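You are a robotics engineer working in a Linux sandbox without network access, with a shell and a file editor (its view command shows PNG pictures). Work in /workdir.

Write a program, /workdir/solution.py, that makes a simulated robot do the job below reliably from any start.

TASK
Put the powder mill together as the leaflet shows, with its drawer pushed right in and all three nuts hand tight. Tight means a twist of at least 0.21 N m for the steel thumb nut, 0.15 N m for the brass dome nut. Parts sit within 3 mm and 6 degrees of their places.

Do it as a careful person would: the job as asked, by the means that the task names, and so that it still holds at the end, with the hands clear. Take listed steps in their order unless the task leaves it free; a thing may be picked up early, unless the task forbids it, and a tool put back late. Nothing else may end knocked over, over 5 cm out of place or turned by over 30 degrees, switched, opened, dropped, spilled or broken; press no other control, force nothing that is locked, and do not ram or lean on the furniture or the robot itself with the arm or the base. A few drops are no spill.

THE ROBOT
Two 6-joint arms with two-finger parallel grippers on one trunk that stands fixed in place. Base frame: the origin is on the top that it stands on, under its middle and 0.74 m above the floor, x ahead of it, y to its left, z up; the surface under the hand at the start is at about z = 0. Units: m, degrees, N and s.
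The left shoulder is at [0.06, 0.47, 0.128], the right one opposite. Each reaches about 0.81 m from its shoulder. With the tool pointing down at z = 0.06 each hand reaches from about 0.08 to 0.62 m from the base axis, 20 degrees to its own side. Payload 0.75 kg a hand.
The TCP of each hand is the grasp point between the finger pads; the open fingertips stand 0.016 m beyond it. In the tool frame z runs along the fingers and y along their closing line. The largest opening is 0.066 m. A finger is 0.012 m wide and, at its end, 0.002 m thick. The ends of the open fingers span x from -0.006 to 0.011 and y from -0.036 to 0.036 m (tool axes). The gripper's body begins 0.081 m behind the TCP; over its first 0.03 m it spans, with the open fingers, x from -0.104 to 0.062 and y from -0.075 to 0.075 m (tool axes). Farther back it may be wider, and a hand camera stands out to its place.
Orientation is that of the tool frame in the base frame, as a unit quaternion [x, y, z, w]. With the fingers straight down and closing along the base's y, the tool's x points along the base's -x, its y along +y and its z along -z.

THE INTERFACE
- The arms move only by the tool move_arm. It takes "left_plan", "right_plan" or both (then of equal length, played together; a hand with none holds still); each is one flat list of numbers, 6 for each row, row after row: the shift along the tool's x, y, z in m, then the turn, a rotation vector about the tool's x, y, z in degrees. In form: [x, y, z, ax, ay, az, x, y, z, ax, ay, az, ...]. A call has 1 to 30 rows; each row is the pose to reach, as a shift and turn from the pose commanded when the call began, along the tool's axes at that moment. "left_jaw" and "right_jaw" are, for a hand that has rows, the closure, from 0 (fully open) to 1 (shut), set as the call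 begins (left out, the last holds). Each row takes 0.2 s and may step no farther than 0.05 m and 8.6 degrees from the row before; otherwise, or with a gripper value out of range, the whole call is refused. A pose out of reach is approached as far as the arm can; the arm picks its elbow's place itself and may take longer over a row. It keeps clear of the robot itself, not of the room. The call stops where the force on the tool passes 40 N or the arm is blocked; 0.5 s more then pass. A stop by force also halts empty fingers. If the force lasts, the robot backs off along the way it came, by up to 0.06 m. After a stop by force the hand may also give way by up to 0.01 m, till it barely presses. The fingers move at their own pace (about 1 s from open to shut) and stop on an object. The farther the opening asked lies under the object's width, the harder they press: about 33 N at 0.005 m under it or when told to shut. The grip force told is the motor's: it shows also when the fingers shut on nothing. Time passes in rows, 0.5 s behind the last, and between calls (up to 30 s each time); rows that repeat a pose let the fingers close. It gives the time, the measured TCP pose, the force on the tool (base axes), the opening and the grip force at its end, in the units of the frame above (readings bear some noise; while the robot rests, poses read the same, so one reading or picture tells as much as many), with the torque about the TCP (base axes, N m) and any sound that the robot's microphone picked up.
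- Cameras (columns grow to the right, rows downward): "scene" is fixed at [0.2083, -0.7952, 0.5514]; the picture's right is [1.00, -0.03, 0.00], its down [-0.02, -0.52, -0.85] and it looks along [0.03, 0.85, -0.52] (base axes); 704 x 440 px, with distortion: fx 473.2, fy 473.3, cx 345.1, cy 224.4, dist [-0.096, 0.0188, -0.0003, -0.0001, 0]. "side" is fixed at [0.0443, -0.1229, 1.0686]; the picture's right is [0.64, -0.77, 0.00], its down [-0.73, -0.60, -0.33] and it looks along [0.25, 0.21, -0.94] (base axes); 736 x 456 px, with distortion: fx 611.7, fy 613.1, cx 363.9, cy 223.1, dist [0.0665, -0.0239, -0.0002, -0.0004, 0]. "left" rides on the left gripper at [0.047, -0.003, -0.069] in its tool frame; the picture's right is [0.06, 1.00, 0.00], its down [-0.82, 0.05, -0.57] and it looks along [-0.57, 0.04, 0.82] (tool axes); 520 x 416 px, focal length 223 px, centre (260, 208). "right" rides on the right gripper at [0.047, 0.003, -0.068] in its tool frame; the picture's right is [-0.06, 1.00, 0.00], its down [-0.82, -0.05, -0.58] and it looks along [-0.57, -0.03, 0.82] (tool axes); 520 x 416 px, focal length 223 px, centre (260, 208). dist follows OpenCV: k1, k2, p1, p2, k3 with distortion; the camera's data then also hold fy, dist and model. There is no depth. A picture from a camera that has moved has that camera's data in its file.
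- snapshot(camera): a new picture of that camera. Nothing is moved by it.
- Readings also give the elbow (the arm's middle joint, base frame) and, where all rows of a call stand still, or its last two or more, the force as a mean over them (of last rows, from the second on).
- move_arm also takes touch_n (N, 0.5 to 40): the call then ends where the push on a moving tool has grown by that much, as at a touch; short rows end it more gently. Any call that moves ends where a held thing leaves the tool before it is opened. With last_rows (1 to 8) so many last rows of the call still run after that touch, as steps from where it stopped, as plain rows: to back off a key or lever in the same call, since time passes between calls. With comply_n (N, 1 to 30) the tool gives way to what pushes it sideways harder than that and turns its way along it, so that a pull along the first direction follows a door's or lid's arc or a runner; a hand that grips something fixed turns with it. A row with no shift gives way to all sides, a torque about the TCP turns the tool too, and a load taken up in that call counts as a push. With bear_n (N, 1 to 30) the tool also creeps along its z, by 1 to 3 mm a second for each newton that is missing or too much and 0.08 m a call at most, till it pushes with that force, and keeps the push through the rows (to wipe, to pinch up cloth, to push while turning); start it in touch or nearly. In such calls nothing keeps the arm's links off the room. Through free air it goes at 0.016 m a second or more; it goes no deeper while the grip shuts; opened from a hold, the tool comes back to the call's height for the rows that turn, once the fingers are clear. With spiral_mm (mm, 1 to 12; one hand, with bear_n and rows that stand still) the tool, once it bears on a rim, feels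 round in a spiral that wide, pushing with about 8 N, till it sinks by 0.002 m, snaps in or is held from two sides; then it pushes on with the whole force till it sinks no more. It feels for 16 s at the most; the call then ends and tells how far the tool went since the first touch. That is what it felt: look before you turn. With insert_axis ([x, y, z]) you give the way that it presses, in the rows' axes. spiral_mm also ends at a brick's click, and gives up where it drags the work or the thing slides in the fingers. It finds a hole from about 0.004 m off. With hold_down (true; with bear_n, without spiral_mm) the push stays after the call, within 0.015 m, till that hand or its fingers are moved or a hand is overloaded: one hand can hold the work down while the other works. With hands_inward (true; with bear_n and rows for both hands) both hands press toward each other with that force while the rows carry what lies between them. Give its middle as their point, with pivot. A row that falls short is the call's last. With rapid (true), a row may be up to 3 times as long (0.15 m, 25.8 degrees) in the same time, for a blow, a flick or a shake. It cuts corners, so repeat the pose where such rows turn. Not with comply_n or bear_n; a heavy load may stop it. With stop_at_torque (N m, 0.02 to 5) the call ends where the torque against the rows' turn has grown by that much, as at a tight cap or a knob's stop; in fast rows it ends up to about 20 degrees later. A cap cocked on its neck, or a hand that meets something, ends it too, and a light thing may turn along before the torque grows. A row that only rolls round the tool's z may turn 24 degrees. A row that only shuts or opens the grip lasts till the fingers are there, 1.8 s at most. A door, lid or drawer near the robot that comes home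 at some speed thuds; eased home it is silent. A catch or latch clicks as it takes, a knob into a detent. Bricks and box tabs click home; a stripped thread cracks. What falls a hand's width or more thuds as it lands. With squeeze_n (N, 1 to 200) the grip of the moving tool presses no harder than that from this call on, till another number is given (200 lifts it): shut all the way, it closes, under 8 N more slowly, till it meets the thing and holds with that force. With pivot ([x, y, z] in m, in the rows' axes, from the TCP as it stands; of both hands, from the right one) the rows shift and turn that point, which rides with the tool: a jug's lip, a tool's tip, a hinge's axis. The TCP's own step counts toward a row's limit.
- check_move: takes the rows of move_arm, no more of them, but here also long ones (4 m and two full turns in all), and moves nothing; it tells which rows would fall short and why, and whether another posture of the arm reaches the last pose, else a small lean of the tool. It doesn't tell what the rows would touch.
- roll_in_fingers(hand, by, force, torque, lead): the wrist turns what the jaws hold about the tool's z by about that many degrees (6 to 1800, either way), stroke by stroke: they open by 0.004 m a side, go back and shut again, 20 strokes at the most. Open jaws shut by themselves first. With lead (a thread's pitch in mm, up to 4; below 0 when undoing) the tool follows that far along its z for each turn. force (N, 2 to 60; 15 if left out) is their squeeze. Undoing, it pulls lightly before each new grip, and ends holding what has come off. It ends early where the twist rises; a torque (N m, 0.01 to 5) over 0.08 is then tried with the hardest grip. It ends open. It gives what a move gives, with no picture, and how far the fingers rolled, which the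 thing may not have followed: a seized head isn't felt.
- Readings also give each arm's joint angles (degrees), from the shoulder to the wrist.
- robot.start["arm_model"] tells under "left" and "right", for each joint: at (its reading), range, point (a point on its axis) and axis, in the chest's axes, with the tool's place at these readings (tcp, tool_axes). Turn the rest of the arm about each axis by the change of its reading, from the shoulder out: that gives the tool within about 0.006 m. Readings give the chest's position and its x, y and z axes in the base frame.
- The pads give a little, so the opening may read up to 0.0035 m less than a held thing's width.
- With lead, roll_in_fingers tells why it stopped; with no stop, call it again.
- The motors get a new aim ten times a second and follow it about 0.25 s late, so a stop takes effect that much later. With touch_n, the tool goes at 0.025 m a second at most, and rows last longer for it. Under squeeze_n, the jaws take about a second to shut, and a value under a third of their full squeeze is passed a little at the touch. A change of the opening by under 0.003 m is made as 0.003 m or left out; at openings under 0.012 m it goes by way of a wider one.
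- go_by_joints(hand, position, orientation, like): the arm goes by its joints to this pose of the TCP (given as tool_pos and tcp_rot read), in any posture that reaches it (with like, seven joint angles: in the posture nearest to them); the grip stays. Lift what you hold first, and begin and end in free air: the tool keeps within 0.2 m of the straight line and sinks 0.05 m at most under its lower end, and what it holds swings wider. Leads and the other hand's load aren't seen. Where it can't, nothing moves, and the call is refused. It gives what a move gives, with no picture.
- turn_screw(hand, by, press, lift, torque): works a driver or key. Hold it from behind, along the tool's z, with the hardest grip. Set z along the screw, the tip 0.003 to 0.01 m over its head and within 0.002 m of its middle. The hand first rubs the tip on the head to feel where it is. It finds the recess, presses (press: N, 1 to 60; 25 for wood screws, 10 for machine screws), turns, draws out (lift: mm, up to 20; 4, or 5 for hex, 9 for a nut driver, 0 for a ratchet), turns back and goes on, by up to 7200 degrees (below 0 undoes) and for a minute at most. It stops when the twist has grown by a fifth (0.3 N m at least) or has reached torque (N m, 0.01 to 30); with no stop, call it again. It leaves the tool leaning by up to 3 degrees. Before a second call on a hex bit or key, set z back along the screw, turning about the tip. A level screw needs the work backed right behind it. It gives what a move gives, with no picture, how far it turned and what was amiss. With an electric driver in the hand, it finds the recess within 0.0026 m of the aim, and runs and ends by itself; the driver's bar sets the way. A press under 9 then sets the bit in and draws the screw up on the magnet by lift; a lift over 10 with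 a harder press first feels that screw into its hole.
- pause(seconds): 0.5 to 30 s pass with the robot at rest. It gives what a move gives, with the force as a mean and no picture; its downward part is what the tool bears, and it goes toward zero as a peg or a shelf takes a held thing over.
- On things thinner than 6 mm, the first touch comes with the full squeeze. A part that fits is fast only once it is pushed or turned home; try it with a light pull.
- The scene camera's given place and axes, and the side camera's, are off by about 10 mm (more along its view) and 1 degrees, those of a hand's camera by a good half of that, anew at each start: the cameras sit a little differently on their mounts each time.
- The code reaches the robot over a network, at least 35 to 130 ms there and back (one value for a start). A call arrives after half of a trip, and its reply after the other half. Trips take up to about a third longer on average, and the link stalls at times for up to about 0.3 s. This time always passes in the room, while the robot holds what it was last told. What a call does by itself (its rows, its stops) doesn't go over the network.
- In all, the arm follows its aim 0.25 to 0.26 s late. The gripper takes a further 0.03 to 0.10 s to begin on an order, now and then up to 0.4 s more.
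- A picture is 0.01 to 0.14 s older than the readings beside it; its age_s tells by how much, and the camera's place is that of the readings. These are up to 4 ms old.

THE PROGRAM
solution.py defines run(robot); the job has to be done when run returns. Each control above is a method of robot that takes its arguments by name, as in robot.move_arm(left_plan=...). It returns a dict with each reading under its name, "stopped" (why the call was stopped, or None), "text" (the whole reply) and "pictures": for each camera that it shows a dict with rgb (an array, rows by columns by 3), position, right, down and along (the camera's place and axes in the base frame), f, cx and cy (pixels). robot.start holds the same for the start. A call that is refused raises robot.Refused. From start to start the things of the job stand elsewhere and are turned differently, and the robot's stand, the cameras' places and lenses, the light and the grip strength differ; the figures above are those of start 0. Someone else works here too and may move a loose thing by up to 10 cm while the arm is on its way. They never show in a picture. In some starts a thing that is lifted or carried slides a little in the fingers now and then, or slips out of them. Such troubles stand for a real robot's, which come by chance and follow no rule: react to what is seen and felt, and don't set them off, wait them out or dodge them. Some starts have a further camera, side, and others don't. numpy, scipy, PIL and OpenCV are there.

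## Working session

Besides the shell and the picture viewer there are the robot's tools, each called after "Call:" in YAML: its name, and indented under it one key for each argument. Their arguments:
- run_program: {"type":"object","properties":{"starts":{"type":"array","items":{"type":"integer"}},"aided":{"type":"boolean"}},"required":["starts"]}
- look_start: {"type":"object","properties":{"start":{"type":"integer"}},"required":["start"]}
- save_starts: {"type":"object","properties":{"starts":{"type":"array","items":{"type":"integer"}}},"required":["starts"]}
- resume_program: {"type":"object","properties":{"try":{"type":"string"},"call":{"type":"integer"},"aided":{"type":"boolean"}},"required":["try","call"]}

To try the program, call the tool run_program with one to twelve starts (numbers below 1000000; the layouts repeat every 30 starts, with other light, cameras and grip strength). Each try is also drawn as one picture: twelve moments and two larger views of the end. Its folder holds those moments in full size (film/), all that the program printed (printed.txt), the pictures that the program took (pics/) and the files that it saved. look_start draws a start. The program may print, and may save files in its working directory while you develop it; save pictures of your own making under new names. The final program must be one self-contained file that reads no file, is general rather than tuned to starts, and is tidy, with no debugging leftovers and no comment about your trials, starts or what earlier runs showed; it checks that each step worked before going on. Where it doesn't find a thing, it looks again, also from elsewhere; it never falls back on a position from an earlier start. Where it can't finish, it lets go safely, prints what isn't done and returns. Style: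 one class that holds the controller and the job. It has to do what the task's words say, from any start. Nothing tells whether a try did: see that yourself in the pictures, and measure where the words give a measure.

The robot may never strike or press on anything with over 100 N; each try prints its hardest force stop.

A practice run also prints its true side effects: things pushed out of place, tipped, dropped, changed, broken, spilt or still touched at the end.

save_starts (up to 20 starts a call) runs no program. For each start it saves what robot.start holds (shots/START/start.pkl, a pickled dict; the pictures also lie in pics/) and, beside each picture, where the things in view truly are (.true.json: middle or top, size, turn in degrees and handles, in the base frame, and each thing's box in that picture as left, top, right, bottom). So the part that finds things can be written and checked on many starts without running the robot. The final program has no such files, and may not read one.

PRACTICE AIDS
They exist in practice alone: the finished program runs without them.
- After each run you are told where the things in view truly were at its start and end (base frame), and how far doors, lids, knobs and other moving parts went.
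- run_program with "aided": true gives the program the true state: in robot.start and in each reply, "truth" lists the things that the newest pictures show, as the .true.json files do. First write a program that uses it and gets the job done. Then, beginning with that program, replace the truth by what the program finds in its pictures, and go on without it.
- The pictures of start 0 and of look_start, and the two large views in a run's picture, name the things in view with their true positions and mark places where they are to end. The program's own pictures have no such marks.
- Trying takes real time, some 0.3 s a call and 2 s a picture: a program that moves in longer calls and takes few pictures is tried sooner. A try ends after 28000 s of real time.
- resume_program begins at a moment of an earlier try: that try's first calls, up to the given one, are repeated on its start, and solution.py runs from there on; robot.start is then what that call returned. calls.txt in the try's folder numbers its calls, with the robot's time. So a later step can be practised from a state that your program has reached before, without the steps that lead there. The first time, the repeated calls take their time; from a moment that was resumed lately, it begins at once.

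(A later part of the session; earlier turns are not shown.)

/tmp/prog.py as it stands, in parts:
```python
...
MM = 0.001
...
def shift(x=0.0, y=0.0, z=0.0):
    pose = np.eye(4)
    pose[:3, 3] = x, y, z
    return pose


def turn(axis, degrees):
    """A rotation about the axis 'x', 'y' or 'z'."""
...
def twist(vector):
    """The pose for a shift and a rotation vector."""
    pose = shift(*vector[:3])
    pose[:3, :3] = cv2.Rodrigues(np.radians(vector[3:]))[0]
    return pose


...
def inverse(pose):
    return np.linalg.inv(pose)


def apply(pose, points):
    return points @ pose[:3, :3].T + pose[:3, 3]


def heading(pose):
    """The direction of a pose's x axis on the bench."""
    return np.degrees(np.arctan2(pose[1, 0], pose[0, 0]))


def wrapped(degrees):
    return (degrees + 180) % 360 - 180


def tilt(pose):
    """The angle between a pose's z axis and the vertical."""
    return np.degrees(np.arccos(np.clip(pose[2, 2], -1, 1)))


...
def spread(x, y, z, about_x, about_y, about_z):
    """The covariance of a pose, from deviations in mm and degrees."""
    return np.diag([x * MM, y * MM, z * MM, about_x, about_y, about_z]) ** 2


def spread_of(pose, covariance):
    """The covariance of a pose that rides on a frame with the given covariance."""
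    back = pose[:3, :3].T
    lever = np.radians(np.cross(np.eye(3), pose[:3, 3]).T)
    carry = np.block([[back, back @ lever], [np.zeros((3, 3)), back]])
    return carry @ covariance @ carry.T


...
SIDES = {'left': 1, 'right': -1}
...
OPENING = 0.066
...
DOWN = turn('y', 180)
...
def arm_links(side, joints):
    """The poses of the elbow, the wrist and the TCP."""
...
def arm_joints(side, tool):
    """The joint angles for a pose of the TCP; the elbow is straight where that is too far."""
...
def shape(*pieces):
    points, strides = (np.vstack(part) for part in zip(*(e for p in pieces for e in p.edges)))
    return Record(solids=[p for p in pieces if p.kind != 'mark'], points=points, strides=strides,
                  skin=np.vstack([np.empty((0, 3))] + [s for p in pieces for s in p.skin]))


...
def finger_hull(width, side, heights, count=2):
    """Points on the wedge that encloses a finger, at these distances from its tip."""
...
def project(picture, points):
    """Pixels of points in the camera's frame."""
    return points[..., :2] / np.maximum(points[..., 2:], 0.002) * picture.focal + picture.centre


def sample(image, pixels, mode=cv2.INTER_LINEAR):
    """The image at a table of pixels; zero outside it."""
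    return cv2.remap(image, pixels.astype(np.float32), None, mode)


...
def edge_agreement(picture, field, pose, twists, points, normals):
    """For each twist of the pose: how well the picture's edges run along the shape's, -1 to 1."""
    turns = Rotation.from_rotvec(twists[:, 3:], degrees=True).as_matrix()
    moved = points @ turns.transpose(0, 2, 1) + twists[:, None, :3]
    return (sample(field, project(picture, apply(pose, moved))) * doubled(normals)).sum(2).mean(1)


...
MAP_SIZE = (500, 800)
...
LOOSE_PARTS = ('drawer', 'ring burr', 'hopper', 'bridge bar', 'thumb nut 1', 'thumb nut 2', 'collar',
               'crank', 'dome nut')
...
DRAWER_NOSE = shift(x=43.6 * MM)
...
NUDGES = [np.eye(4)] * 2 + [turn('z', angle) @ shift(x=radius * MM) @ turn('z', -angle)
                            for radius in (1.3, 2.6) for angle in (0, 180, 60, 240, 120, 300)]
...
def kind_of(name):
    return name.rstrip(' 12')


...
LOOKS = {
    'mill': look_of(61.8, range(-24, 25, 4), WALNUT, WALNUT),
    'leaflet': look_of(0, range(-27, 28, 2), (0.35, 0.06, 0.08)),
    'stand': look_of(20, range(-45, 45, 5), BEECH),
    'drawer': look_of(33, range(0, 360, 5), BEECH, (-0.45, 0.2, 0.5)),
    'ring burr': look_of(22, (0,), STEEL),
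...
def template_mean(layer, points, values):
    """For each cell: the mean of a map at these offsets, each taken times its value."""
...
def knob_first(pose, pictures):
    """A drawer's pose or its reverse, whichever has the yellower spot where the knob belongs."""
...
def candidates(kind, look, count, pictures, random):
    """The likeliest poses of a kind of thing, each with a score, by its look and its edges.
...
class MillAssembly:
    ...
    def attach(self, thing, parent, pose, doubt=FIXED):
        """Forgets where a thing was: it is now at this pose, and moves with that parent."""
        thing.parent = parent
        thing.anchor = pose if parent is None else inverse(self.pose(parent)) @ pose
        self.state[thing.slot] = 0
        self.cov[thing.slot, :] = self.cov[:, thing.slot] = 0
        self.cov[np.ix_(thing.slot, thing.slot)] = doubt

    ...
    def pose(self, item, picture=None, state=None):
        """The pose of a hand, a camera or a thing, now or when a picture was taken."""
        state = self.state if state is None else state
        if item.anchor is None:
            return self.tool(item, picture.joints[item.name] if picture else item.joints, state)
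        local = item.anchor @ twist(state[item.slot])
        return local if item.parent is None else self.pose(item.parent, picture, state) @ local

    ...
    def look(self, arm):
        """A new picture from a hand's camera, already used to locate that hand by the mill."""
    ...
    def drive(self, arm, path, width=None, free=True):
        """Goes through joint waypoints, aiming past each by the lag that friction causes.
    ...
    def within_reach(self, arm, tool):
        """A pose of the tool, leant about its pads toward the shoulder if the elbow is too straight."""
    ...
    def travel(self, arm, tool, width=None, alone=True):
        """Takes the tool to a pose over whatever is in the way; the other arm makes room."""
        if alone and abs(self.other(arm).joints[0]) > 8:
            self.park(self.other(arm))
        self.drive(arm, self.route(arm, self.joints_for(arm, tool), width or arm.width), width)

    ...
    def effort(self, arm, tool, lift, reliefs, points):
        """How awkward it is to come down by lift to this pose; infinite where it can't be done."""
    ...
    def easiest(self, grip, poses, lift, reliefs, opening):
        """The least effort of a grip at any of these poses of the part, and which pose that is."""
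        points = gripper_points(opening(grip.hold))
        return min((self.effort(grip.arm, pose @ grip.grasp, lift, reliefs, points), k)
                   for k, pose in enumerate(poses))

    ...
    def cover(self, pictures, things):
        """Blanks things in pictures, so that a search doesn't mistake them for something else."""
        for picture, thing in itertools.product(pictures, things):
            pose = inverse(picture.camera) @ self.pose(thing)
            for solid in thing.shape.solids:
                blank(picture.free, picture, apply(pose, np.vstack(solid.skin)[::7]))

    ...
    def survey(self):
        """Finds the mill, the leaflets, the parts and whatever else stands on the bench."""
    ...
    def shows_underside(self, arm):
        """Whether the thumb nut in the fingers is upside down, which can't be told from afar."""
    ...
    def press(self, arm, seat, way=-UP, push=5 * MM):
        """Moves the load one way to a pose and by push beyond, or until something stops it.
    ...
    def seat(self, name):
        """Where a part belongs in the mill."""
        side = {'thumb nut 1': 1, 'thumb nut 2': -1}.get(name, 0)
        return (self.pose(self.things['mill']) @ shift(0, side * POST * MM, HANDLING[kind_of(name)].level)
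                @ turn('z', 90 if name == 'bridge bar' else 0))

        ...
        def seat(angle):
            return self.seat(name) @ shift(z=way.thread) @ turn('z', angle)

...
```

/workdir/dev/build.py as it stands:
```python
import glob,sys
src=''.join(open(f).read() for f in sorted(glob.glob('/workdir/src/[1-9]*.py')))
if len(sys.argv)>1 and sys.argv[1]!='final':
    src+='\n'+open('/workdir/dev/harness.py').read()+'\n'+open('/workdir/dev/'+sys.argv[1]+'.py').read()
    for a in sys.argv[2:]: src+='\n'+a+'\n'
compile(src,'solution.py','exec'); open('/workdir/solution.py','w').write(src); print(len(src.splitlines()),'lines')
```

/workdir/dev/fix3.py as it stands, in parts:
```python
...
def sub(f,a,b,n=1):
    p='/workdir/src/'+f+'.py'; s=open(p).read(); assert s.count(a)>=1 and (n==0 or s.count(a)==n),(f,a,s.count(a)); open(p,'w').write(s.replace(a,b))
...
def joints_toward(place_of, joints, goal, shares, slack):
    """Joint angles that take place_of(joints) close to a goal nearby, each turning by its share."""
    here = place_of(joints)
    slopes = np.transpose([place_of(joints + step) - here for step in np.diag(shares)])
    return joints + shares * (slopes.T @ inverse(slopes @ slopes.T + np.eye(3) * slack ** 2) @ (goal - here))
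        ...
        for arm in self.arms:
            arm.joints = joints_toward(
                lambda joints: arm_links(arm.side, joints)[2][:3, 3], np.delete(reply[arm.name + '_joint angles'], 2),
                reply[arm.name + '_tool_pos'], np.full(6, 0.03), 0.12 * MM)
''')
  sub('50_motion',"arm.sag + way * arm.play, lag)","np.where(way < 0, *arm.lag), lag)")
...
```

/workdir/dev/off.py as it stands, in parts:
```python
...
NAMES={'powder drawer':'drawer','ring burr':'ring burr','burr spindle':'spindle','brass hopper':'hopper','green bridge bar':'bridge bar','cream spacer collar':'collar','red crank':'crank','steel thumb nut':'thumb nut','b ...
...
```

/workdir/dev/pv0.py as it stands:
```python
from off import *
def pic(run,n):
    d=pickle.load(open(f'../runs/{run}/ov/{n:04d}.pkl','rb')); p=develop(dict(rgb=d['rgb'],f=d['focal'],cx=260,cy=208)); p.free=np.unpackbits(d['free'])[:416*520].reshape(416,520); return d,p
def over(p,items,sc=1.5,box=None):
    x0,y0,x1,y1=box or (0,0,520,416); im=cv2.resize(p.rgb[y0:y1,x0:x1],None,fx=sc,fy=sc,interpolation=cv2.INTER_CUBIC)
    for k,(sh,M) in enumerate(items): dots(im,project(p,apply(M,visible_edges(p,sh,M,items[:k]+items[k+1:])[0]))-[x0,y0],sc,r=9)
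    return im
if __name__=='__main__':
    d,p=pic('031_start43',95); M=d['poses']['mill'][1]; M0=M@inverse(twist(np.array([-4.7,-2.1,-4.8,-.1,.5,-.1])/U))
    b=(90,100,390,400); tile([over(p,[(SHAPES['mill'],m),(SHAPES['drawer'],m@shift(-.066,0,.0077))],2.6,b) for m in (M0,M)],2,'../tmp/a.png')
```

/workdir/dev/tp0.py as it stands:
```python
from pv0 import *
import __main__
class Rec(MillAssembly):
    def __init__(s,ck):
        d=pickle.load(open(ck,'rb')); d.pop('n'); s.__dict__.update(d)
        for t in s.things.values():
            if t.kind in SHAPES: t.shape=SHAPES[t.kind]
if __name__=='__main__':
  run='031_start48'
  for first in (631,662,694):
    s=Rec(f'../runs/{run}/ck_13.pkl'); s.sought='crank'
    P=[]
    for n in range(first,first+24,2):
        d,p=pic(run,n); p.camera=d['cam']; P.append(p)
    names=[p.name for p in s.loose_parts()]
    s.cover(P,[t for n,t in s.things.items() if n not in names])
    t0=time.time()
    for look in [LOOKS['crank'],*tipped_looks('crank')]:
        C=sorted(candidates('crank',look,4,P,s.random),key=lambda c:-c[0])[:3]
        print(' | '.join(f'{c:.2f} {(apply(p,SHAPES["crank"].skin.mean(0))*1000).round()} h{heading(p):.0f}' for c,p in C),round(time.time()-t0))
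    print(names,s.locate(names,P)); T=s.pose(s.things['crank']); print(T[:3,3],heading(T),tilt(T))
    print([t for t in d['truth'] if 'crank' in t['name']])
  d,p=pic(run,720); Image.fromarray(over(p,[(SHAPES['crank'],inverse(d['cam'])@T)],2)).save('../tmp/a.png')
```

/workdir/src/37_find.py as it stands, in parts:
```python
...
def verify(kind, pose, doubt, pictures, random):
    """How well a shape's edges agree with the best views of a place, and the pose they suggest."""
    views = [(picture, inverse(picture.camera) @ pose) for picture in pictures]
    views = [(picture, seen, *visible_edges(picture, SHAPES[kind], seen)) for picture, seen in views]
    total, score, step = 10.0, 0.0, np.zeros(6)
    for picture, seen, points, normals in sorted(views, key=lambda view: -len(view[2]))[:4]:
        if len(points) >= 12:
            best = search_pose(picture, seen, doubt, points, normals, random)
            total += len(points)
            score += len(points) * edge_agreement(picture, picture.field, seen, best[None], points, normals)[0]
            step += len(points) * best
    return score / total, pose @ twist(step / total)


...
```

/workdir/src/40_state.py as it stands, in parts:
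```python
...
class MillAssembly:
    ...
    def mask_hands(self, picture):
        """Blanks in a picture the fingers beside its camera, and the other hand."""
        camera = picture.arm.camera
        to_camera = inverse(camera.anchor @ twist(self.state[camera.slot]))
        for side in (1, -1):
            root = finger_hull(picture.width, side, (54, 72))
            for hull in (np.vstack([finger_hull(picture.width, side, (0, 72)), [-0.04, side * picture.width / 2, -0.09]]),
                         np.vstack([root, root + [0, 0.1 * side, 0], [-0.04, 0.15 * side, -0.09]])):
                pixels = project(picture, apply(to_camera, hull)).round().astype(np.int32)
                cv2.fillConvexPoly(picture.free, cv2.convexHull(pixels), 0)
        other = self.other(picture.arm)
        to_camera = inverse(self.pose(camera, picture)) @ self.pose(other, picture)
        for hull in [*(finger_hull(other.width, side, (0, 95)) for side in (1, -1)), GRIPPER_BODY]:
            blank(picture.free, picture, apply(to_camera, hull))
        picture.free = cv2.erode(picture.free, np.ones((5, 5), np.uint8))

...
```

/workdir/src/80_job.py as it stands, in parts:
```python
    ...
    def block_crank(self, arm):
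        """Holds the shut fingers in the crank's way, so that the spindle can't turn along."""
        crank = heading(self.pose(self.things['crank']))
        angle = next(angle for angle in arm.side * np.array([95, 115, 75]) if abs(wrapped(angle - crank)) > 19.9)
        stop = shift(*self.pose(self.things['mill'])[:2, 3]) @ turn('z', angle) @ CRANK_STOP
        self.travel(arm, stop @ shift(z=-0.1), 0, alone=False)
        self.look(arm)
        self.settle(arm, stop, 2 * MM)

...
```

```bash
cd /workdir/dev; cat > fix18.py <<'EOF'
from fix3 import sub
sub('40_state', '''VIEWS = ((0.27, 0.1, 90, 0), (0.37, 0.2, 90, 0), (0.32, 0.3, 0, 8), (0.24, 0.22, -35, 0),
         (0.16, 0.2, 0, 0), (0.28, 0.45, 80, 0))
''', '''
# A view is the left TCP's place, its turn toward the middle and its lean; the right one mirrors it.
VIEWS = ((0.27, 0.1, 0.28, 90, 0), (0.37, 0.2, 0.28, 90, 0), (0.32, 0.3, 0.28, 0, 8),
         (0.24, 0.22, 0.28, -35, 0), (0.16, 0.2, 0.28, 0, 0), (0.28, 0.45, 0.28, 80, 0))
FAR_VIEWS = ((0.47, 0.46, 0.305, 90, 0), (0.43, 0.28, 0.305, 80, 0))
''')
sub('65_survey', '''        """Pictures of the whole bench by both hands, each time from somewhat different places."""
''', '''        """Pictures of the whole bench by both hands, each time from somewhat different places.

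        Where a second look hasn't helped, the hands also go farther out.
        """
''')
sub('65_survey', '''            for x, y, inward, lean in VIEWS:
                self.travel(arm, nudge[0] @ shift(x, arm.side * y, 0.28) @ nudge[1]
                            @ turn('z', -arm.side * inward) @ turn('y', -lean) @ DOWN, OPENING)
''', '''            for x, y, z, inward, lean in VIEWS + FAR_VIEWS * (self.mishaps > 1 and 'mill' in self.things):
                view = shift(x + ahead, arm.side * y + aside, z) @ turn('z', spin - arm.side * inward)
                self.travel(arm, self.within_reach(arm, view @ turn('y', -lean) @ DOWN), OPENING)
''')
sub('65_survey', '''        nudge = shift(*self.random.uniform(-0.02, 0.02, 2)), turn('z', self.random.uniform(-10, 10))
''', '''        ahead, aside, spin = self.random.uniform(-1, 1, 3) * [0.02, 0.02, 10]
''')
sub('65_survey', "kinds.count(kind) + 3, pictures", "4 if tilt(look.rest) else 10, pictures")
sub('70_handle', "tries=NUDGES, near=3 * MM):", "tries=NUDGES, near=3 * MM, push=5 * MM):")
sub('70_handle', "left = self.press(arm, seat() @ aside)", "left = self.press(arm, seat() @ aside, push=push)")
sub('70_handle', "near=8 * MM)", "near=8 * MM, push=2 * MM)")
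EOF
python fix18.py; python build.py final; cat off.py | head -20; cat > sv10.py <<'EOF'
"""replays the first survey of stored runs"""
from tp0 import *
import os,glob
for run in sys.argv[1:]:
    s=Rec(f'../runs/{run}/ck_01.pkl'); s.upset=set(); s.sought=None; A=sorted(int(f[:4]) for f in os.listdir(f'../runs/{run}/ov'))[:12]; P=[]; T={}
    for n in A:
        d,p=pic(run,n); p.camera=d['cam']; p.arm=[a for a in s.arms if a.name==d['arm']][0]; p.joints={a.name:d['joints'] for a in s.arms}; p.width=d['width']; P.append(p)
        for t in d['truth']:
            if t['name'] in NAMES: T[NAMES[t['name']],round(t['centre'][0],2),round(t['centre'][1],2)]=t['centre']
    s.tour=lambda:P; t0=time.time()
    try: s.survey()
    except Mishap as m: print(run,m); continue
    E={n:min(np.linalg.norm(apply(s.pose(s.things[n]),(lambda k:(k.min(0)+k.max(0))/2)(s.things[n].shape.skin))[:2]-c[:2]) for k,c in T.items() if k[0]==kind_of(n))*1000 for n in LOOSE_PARTS+('spindle',)}
    w=max(E,key=E.get); print(run,w,round(E[w],1),f'{time.time()-t0:.0f}s',flush=True)
EOF
export OMP_NUM_THREADS=1; R=$(cd ../runs; ls -d 039* 033*); (timeout 570 python sv10.py $(echo $R | cut -d' ' -f1-12) > ../tmp/o1.txt 2>&1 &) ; timeout 570 python sv10.py $(echo $R | cut -d' ' -f13-24) > ../tmp/o2.txt 2>&1; sleep 5; cat ../tmp/o1.txt ../tmp/o2.txt | paste - - -
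```

```text
1937 lines
"""offline access to the whole program"""
import glob as _g
exec(compile(''.join(open(_f).read() for _f in sorted(_g.glob('/workdir/src/[1-9]*.py'))),'prog','exec'))
open('/tmp/prog.py','w').write(''.join(open(_f).read() for _f in sorted(_g.glob('/workdir/src/[1-9]*.py'))))
import pickle, json, sys, time
from PIL import Image
from lib import tile,dots
np.set_printoptions(linewidth=200,suppress=True,precision=2)
U=np.array([1000,1000,1000,1,1,1.])
LAY=pickle.load(open('/workdir/tmp/lay.pkl','rb'))
NAMES={'powder drawer':'drawer','ring burr':'ring burr','burr spindle':'spindle','brass hopper':'hopper','green bridge bar':'bridge bar','cream spacer collar':'collar','red crank':'crank','steel thumb nut':'thumb nut','brass dome nut':'dome nut'}
def truepose(t):
    k=NAMES[t['name']]; x,y=t['centre'][:2]; z=t['foot_top_z'][0]; yaw=t['yaw']
    if k=='drawer': return shift(x,y,z)@turn('z',yaw+90)@shift(x=.0087)
    if k=='crank': return shift(x,y,z)@turn('z',yaw)@shift(x=-.0367)
    return shift(x,y,z)@turn('z',yaw)
def truemill(n):
    t=[t for t in LAY[n%30] if t['name']=='burr spindle'][0]
    return shift(*t['centre'][:2])@turn('z',t['yaw']+90)@shift(-.04,-.275)
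STARTS=[120,135,140,142,148,129,143,123,141,149,138,130,144,132]
033_start43 spindle 12.6 33s	033_start55 collar 3.2 33s	033_start56 dome nut 6.1 32s
033_start57 dome nut 6.7 33s	033_start59 crank 3.6 31s	033_start60 thumb nut 1 2.6 32s
033_start61 spindle 6.5 31s	033_start62 dome nut 2.1 31s	033_start63 bridge bar 5.1 32s
033_start64 ring burr 7.8 32s	033_start66 ring burr 2.3 32s	039_start80 not seen: the mill
039_start81 ring burr 7.2 33s	039_start82 dome nut 5.0 33s	039_start83 dome nut 3.8 33s
039_start84 dome nut 4.2 32s	039_start85 collar 4.3 31s	039_start86 dome nut 6.5 31s
039_start87 dome nut 7.7 31s	039_start88 dome nut 5.1 31s	039_start89 spindle 2.9 32s
039_start92 spindle 3.2 32s	039_start93 bridge bar 4.9 33s	
```

```bash
cd /workdir/runs; grep -E "^!!" 039_start80/log.txt | head -3; awk '/===== look over/,/located/' 039_start80/log.txt | cut -c1-100 | head -60; grep located 033_start43/log.txt | cut -c1-250; grep -A3 "take spindle" 033_start43/log.txt | cut -c1-150
```

```text
!! #28 look over the bench: not seen: thumb nut 1
!! #54 look over the bench: not seen: thumb nut 2
!! #80 look over the bench: not seen: thumb nut 2
===== look over the bench # 4
  #6 fit mill True a=[0.72] d=[ 1.  -5.6 -3.4 -3.   0.2  1. ]
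  #8 fit mill True a=[0.69] d=[ 4.2  2.7  8.7  4.2  0.8 -0.3]
  #18 fit mill True a=[0.62] d=[-18.3  -8.   12.9  -1.5   1.3  -1.3]
 located stand[328.  23.] drawer[ 214. -106.] ring burr[154. -41.] hopper[402. -68.] bridge bar[ 275
 located stand[360. 208.] drawer[111. 139.] ring burr[282. 327.] hopper[305.  61.] bridge bar[ 192. -214.] thumb nut 1[ 324. -202.] thumb nut 2[ 327. -278.] collar[ 187. -372.] crank[126.  27.] dome nut[ 432. -377.] missing []
 take spindle left pinch [  0.   0. 119.] cost 1.0+1.4+1.8
  #159 fit spindle True a=[0.63 0.63] d=[ 0.3  0.2 -0.1  0.1 -0.1 -0. ]
    settle 1 err [-0.9 -0.1  0.6] rot 0.3 elbow 109
  #161 fit spindle True a=[0.65 0.63] d=[ 1.2 -0.3  0.1  0.1 -0.1 -0.1]
```

```bash
cd /workdir/dev; python - <<'EOF'
from fix3 import sub
sub('65_survey', "if all(fitted.count(name) >= 3 for name in SIDES):", "if len(fitted) >= 6 and all(fitted.count(name) >= 2 for name in SIDES):")
EOF
cat >> sv10.py <<'EOF'
    if os.environ.get('V'):
        print({n:round(e,1) for n,e in E.items()},s.pose(s.things['stand'])[:2,3]*1000,[c for k,c in T.items() if k[0]=='spindle'],(inverse(s.pose(s.things['mill']))@s.pose(s.things['stand']))[:2,3]*1000)
EOF
V=1 python sv10.py 033_start43 039_start80
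```

```text
033_start43 spindle 12.6 33s
{'drawer': np.float64(11.9), 'ring burr': np.float64(12.5), 'hopper': np.float64(11.5), 'bridge bar': np.float64(10.8), 'thumb nut 1': np.float64(10.2), 'thumb nut 2': np.float64(10.2), 'collar': np.float64(9.0), 'crank': np.float64(11.5), 'dome nut': np.float64(10.6), 'spindle': np.float64(12.6)} [359.41 208.26] [[0.372, 0.207, 0.078]] [ 39.03 276.42]
039_start80 dome nut 2.8 34s
{'drawer': np.float64(1.6), 'ring burr': np.float64(2.3), 'hopper': np.float64(0.4), 'bridge bar': np.float64(1.7), 'thumb nut 1': np.float64(1.4), 'thumb nut 2': np.float64(1.1), 'collar': np.float64(2.0), 'crank': np.float64(1.0), 'dome nut': np.float64(2.8), 'spindle': np.float64(1.1)} [328.98  22.43] [[0.33, 0.022, 0.078]] [ 39.87 275.39]
```

```bash
cd /workdir; for n in 100 105 110 115 120; do echo -n "$n: "; cat src/[1-9]*.py | awk -v n=$n 'length>n' | wc -l; done; grep -n '.\{111,\}' src/*.py; python -m pyflakes solution.py 2>&1 | head
```

```text
100: 79
105: 34
110: 18
115: 6
120: 2
src/37_find.py:59:    laid, weight = (cv2.warpPerspective(image, warp, MAP_SIZE[::-1], flags=cv2.WARP_INVERSE_MAP | cv2.INTER_LINEAR)
src/37_find.py:97:        colour = np.mean([template_mean(layer, apply(spin, face), 1) for layer, face in zip(layers[2:], faces)], 0)
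src/37_find.py:123:            score += len(points) * edge_agreement(picture, picture.field, seen, best[None], points, normals)[0]
src/37_find.py:149:            yield max(match, 0.4 * tipped) * agreement ** 2, knob_first(pose, pictures) if kind == 'drawer' else pose
src/40_state.py:75:        return arm_joints(arm.side, shift(*foot) @ inverse(twist(base)) @ shift(*-foot) @ tool) - offset - slack
src/40_state.py:175:            for hull in (np.vstack([finger_hull(picture.width, side, (0, 72)), [-0.04, side * picture.width / 2, -0.09]]),
src/50_motion.py:7:                lambda joints: arm_links(arm.side, joints)[2][:3, 3], np.delete(reply[arm.name + '_joint angles'], 2),
src/50_motion.py:81:            self.drive(arm, np.linspace(arm.joints, joints, 2 + int(np.linalg.norm(way) / 0.003))[1:], **options)
src/60_plan.py:147:            options = [(effort(grip), *self.easiest(grip, poses, 0.04, reliefs, opening), grip) for grip in few]
src/65_survey.py:81:        for number, (score, pose) in enumerate(candidates('leaflet', LOOKS['leaflet'], 4, pictures, self.random)):
src/65_survey.py:84:        self.cover(pictures, [thing for thing in self.things.values() if thing.kind in ('trunk', 'mill', 'leaflet')])
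src/70_handle.py:17:        doubt = spread_of(shift(*-skin.mean(0)) @ self.pose(part), spread(1, 1, tipped / 2, tipped, tipped, yaws))
src/70_handle.py:19:        for lift, error, least in ((above, 3 if tipped or part.name in LOOSE_PARTS else 1.2, 0.35), (0, 0.5, 0.28)):
src/70_handle.py:202:                if not (part.kind == 'thumb nut' and part.kind in self.upset and self.shows_underside(grip.arm)):
src/80_job.py:51:            return self.seat('drawer') @ shift(x, 0, -sunk) @ DRAWER_NOSE @ turn('y', dip) @ inverse(DRAWER_NOSE)
src/80_job.py:66:                return self.attach(drawer, self.things['mill'], self.seat('drawer') @ twist(reached * [1, 1, 0, 0, 0, 1]))
src/80_job.py:148:            along = sample(picture.coarse, project(picture, apply(pose, points))[None])[0] if len(points) else 0
src/80_job.py:165:        angle = next(angle for angle in arm.side * np.array([95, 115, 75]) if abs(wrapped(angle - crank)) > 19.9)
python3.13: No module named pyflakes
```

```bash
cd /workdir; cp -r src tmp/src_039; grep -n '^.\{106,110\}$' src/*.py; cd dev; cat > fix19.py <<'EOF'
from fix3 import sub
sub('37_find', '''    laid, weight = (cv2.warpPerspective(image, warp, MAP_SIZE[::-1], flags=cv2.WARP_INVERSE_MAP | cv2.INTER_LINEAR)
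''', '''    flags = cv2.WARP_INVERSE_MAP | cv2.INTER_LINEAR
    laid, weight = (cv2.warpPerspective(image, warp, MAP_SIZE[::-1], flags=flags)
''')
sub('37_find', '''        colour = np.mean([template_mean(layer, apply(spin, face), 1) for layer, face in zip(layers[2:], faces)], 0)
        score = (edges + 0.2) * np.sqrt(np.maximum(colour, 0))
''', '''        colours = [template_mean(layer, apply(spin, face), 1) for layer, face in zip(layers[2:], faces)]
        score = (edges + 0.2) * np.sqrt(np.maximum(np.mean(colours, axis=0), 0))
''')
sub('37_find', '''            total += len(points)
            score += len(points) * edge_agreement(picture, picture.field, seen, best[None], points, normals)[0]
''', '''            agreement = edge_agreement(picture, picture.field, seen, best[None], points, normals)[0]
            total += len(points)
            score += len(points) * agreement
''')
sub('37_find', '''            yield max(match, 0.4 * tipped) * agreement ** 2, knob_first(pose, pictures) if kind == 'drawer' else pose
''', '''            if kind == 'drawer':
                pose = knob_first(pose, pictures)
            yield max(match, 0.4 * tipped) * agreement ** 2, pose
''')
sub('40_state', '''        return arm_joints(arm.side, shift(*foot) @ inverse(twist(base)) @ shift(*-foot) @ tool) - offset - slack
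''', '''        upright = shift(*foot) @ inverse(twist(base)) @ shift(*-foot)
        return arm_joints(arm.side, upright @ tool) - offset - slack
''')
sub('40_state', '''            root = finger_hull(picture.width, side, (54, 72))
            for hull in (np.vstack([finger_hull(picture.width, side, (0, 72)), [-0.04, side * picture.width / 2, -0.09]]),
''', '''            finger, root = (finger_hull(picture.width, side, (start, 72)) for start in (0, 54))
            for hull in (np.vstack([finger, [-0.04, side * picture.width / 2, -0.09]]),
''')
sub('50_motion', '''            arm.joints = joints_toward(
                lambda joints: arm_links(arm.side, joints)[2][:3, 3], np.delete(reply[arm.name + '_joint angles'], 2),
                reply[arm.name + '_tool_pos'], np.full(6, 0.03), 0.12 * MM)
''', '''            rounded = np.delete(reply[arm.name + '_joint angles'], 2)
            arm.joints = joints_toward(lambda joints: arm_links(arm.side, joints)[2][:3, 3], rounded,
                                       reply[arm.name + '_tool_pos'], np.full(6, 0.03), 0.12 * MM)
''')
sub('50_motion', '''            self.drive(arm, np.linspace(arm.joints, joints, 2 + int(np.linalg.norm(way) / 0.003))[1:], **options)
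''', '''            count = 2 + int(np.linalg.norm(way) / 0.003)
            self.drive(arm, np.linspace(arm.joints, joints, count)[1:], **options)
''')
sub('60_plan', '''            options = [(effort(grip), *self.easiest(grip, poses, 0.04, reliefs, opening), grip) for grip in few]
            return min(((own + there, k, grip) for own, there, k, grip in options),
''', '''            options = [(*self.easiest(grip, poses, 0.04, reliefs, opening), grip) for grip in few]
            return min(((effort(grip) + there, k, grip) for there, k, grip in options),
''')
sub('65_survey', '''        for number, (score, pose) in enumerate(candidates('leaflet', LOOKS['leaflet'], 4, pictures, self.random)):
''', '''        leaflets = candidates('leaflet', LOOKS['leaflet'], 4, pictures, self.random)
        for number, (score, pose) in enumerate(leaflets):
''')
sub('65_survey', '''        self.cover(pictures, [thing for thing in self.things.values() if thing.kind in ('trunk', 'mill', 'leaflet')])
''', '''        self.cover(pictures, [thing for thing in self.things.values()
                              if thing.kind in ('trunk', 'mill', 'leaflet')])
''')
sub('70_handle', '''        doubt = spread_of(shift(*-skin.mean(0)) @ self.pose(part), spread(1, 1, tipped / 2, tipped, tipped, yaws))
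''', '''        doubt = spread_of(shift(*-skin.mean(0)) @ self.pose(part),
                          spread(1, 1, tipped / 2, tipped, tipped, yaws))
        astray = 3 if tipped or part.name in LOOSE_PARTS else 1.2
''')
sub('70_handle', "((above, 3 if tipped or part.name in LOOSE_PARTS else 1.2, 0.35),", "((above, astray, 0.35),")
sub('70_handle', '''                if not (part.kind == 'thumb nut' and part.kind in self.upset and self.shows_underside(grip.arm)):
''', '''                if not (part.kind in self.upset & {'thumb nut'} and self.shows_underside(grip.arm)):
''')
sub('80_job', '''            return self.seat('drawer') @ shift(x, 0, -sunk) @ DRAWER_NOSE @ turn('y', dip) @ inverse(DRAWER_NOSE)
''', '''            dipped = DRAWER_NOSE @ turn('y', dip) @ inverse(DRAWER_NOSE)
            return self.seat('drawer') @ shift(x, 0, -sunk) @ dipped
''')
sub('80_job', '''                return self.attach(drawer, self.things['mill'], self.seat('drawer') @ twist(reached * [1, 1, 0, 0, 0, 1]))
''', '''                level = twist(reached * [1, 1, 0, 0, 0, 1])
                return self.attach(drawer, self.things['mill'], self.seat('drawer') @ level)
''')
sub('80_job', '''            along = sample(picture.coarse, project(picture, apply(pose, points))[None])[0] if len(points) else 0
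''', '''            if not len(points):
                return 0
            along = sample(picture.coarse, project(picture, apply(pose, points))[None])[0]
''')
sub('80_job', '''        crank = heading(self.pose(self.things['crank']))
        angle = next(angle for angle in arm.side * np.array([95, 115, 75]) if abs(wrapped(angle - crank)) > 19.9)
''', '''        crank, angles = heading(self.pose(self.things['crank'])), arm.side * np.array([95, 115, 75])
        angle = next(angle for angle in angles if abs(wrapped(angle - crank)) > 19.9)
''')
EOF
python fix19.py; python build.py final
```

```text
src/10_head.py:155:    hand = apply(arm_links(side, joints)[2], np.array([(0, 30, -30), (0, -30, -30), (-11, 0, -120)]) * MM)
src/10_head.py:165:    return joints + shares * (slopes.T @ inverse(slopes @ slopes.T + np.eye(3) * slack ** 2) @ (goal - here))
src/37_find.py:55:    rays = np.dstack([*np.indices(picture.free.shape)[::-1], np.ones(picture.free.shape)]) @ inverse(lens).T
src/37_find.py:86:        layers = layers + weight * np.stack([*cv2.split(field), *(likeness(tint, t) for t in look.tints)])
src/37_find.py:133:    yellow, total = np.sum([(tint[ends][:, 2] * weight[ends], weight[ends]) for _, tint, weight in views], 0)
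src/60_plan.py:54:            nodes = np.array([arm.joints, goal, *(joints for joints in stations if free(joints, widest))])
src/60_plan.py:97:        """All the ways to hold a part by these pinches; after mishaps, chance has a say in their cost."""
src/60_plan.py:99:                       cost=hold.cost + abs(lean) / 20 + self.random.uniform(0, max(0, self.mishaps - 1)))
src/60_plan.py:137:        return sorted((spot for spot in spots if not taken[cells(apply(spot, part.shape.skin[::5]))].any()),
src/60_plan.py:144:            return [grip for arm in self.arms for grip in [grip for grip in usable if grip.arm is arm][:4]]
src/65_survey.py:11:            for x, y, z, inward, lean in VIEWS + FAR_VIEWS * (self.mishaps > 1 and 'mill' in self.things):
src/65_survey.py:35:            for score, pose in candidates(kind, look, 4 if tilt(look.rest) else 10, pictures, self.random):
src/70_handle.py:180:        relay = self.plan_relay(part, self.rate_grips(part, [], 0, HANDLING[part.kind].pinches), onward=False)
src/80_job.py:6:        return (self.pose(self.things['mill']) @ shift(0, side * POST * MM, HANDLING[kind_of(name)].level)
src/80_job.py:98:        joints = self.joints_for(arm, self.within_reach(arm, shift(*centre) @ DOWN @ shift(z=-PAD[2, 3])))
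src/80_job.py:132:            if abs(arm.width - width) > 1 * MM or np.linalg.norm(self.pose(arm)[:3, 3] - place) > 2.5 * MM:
1951 lines
```

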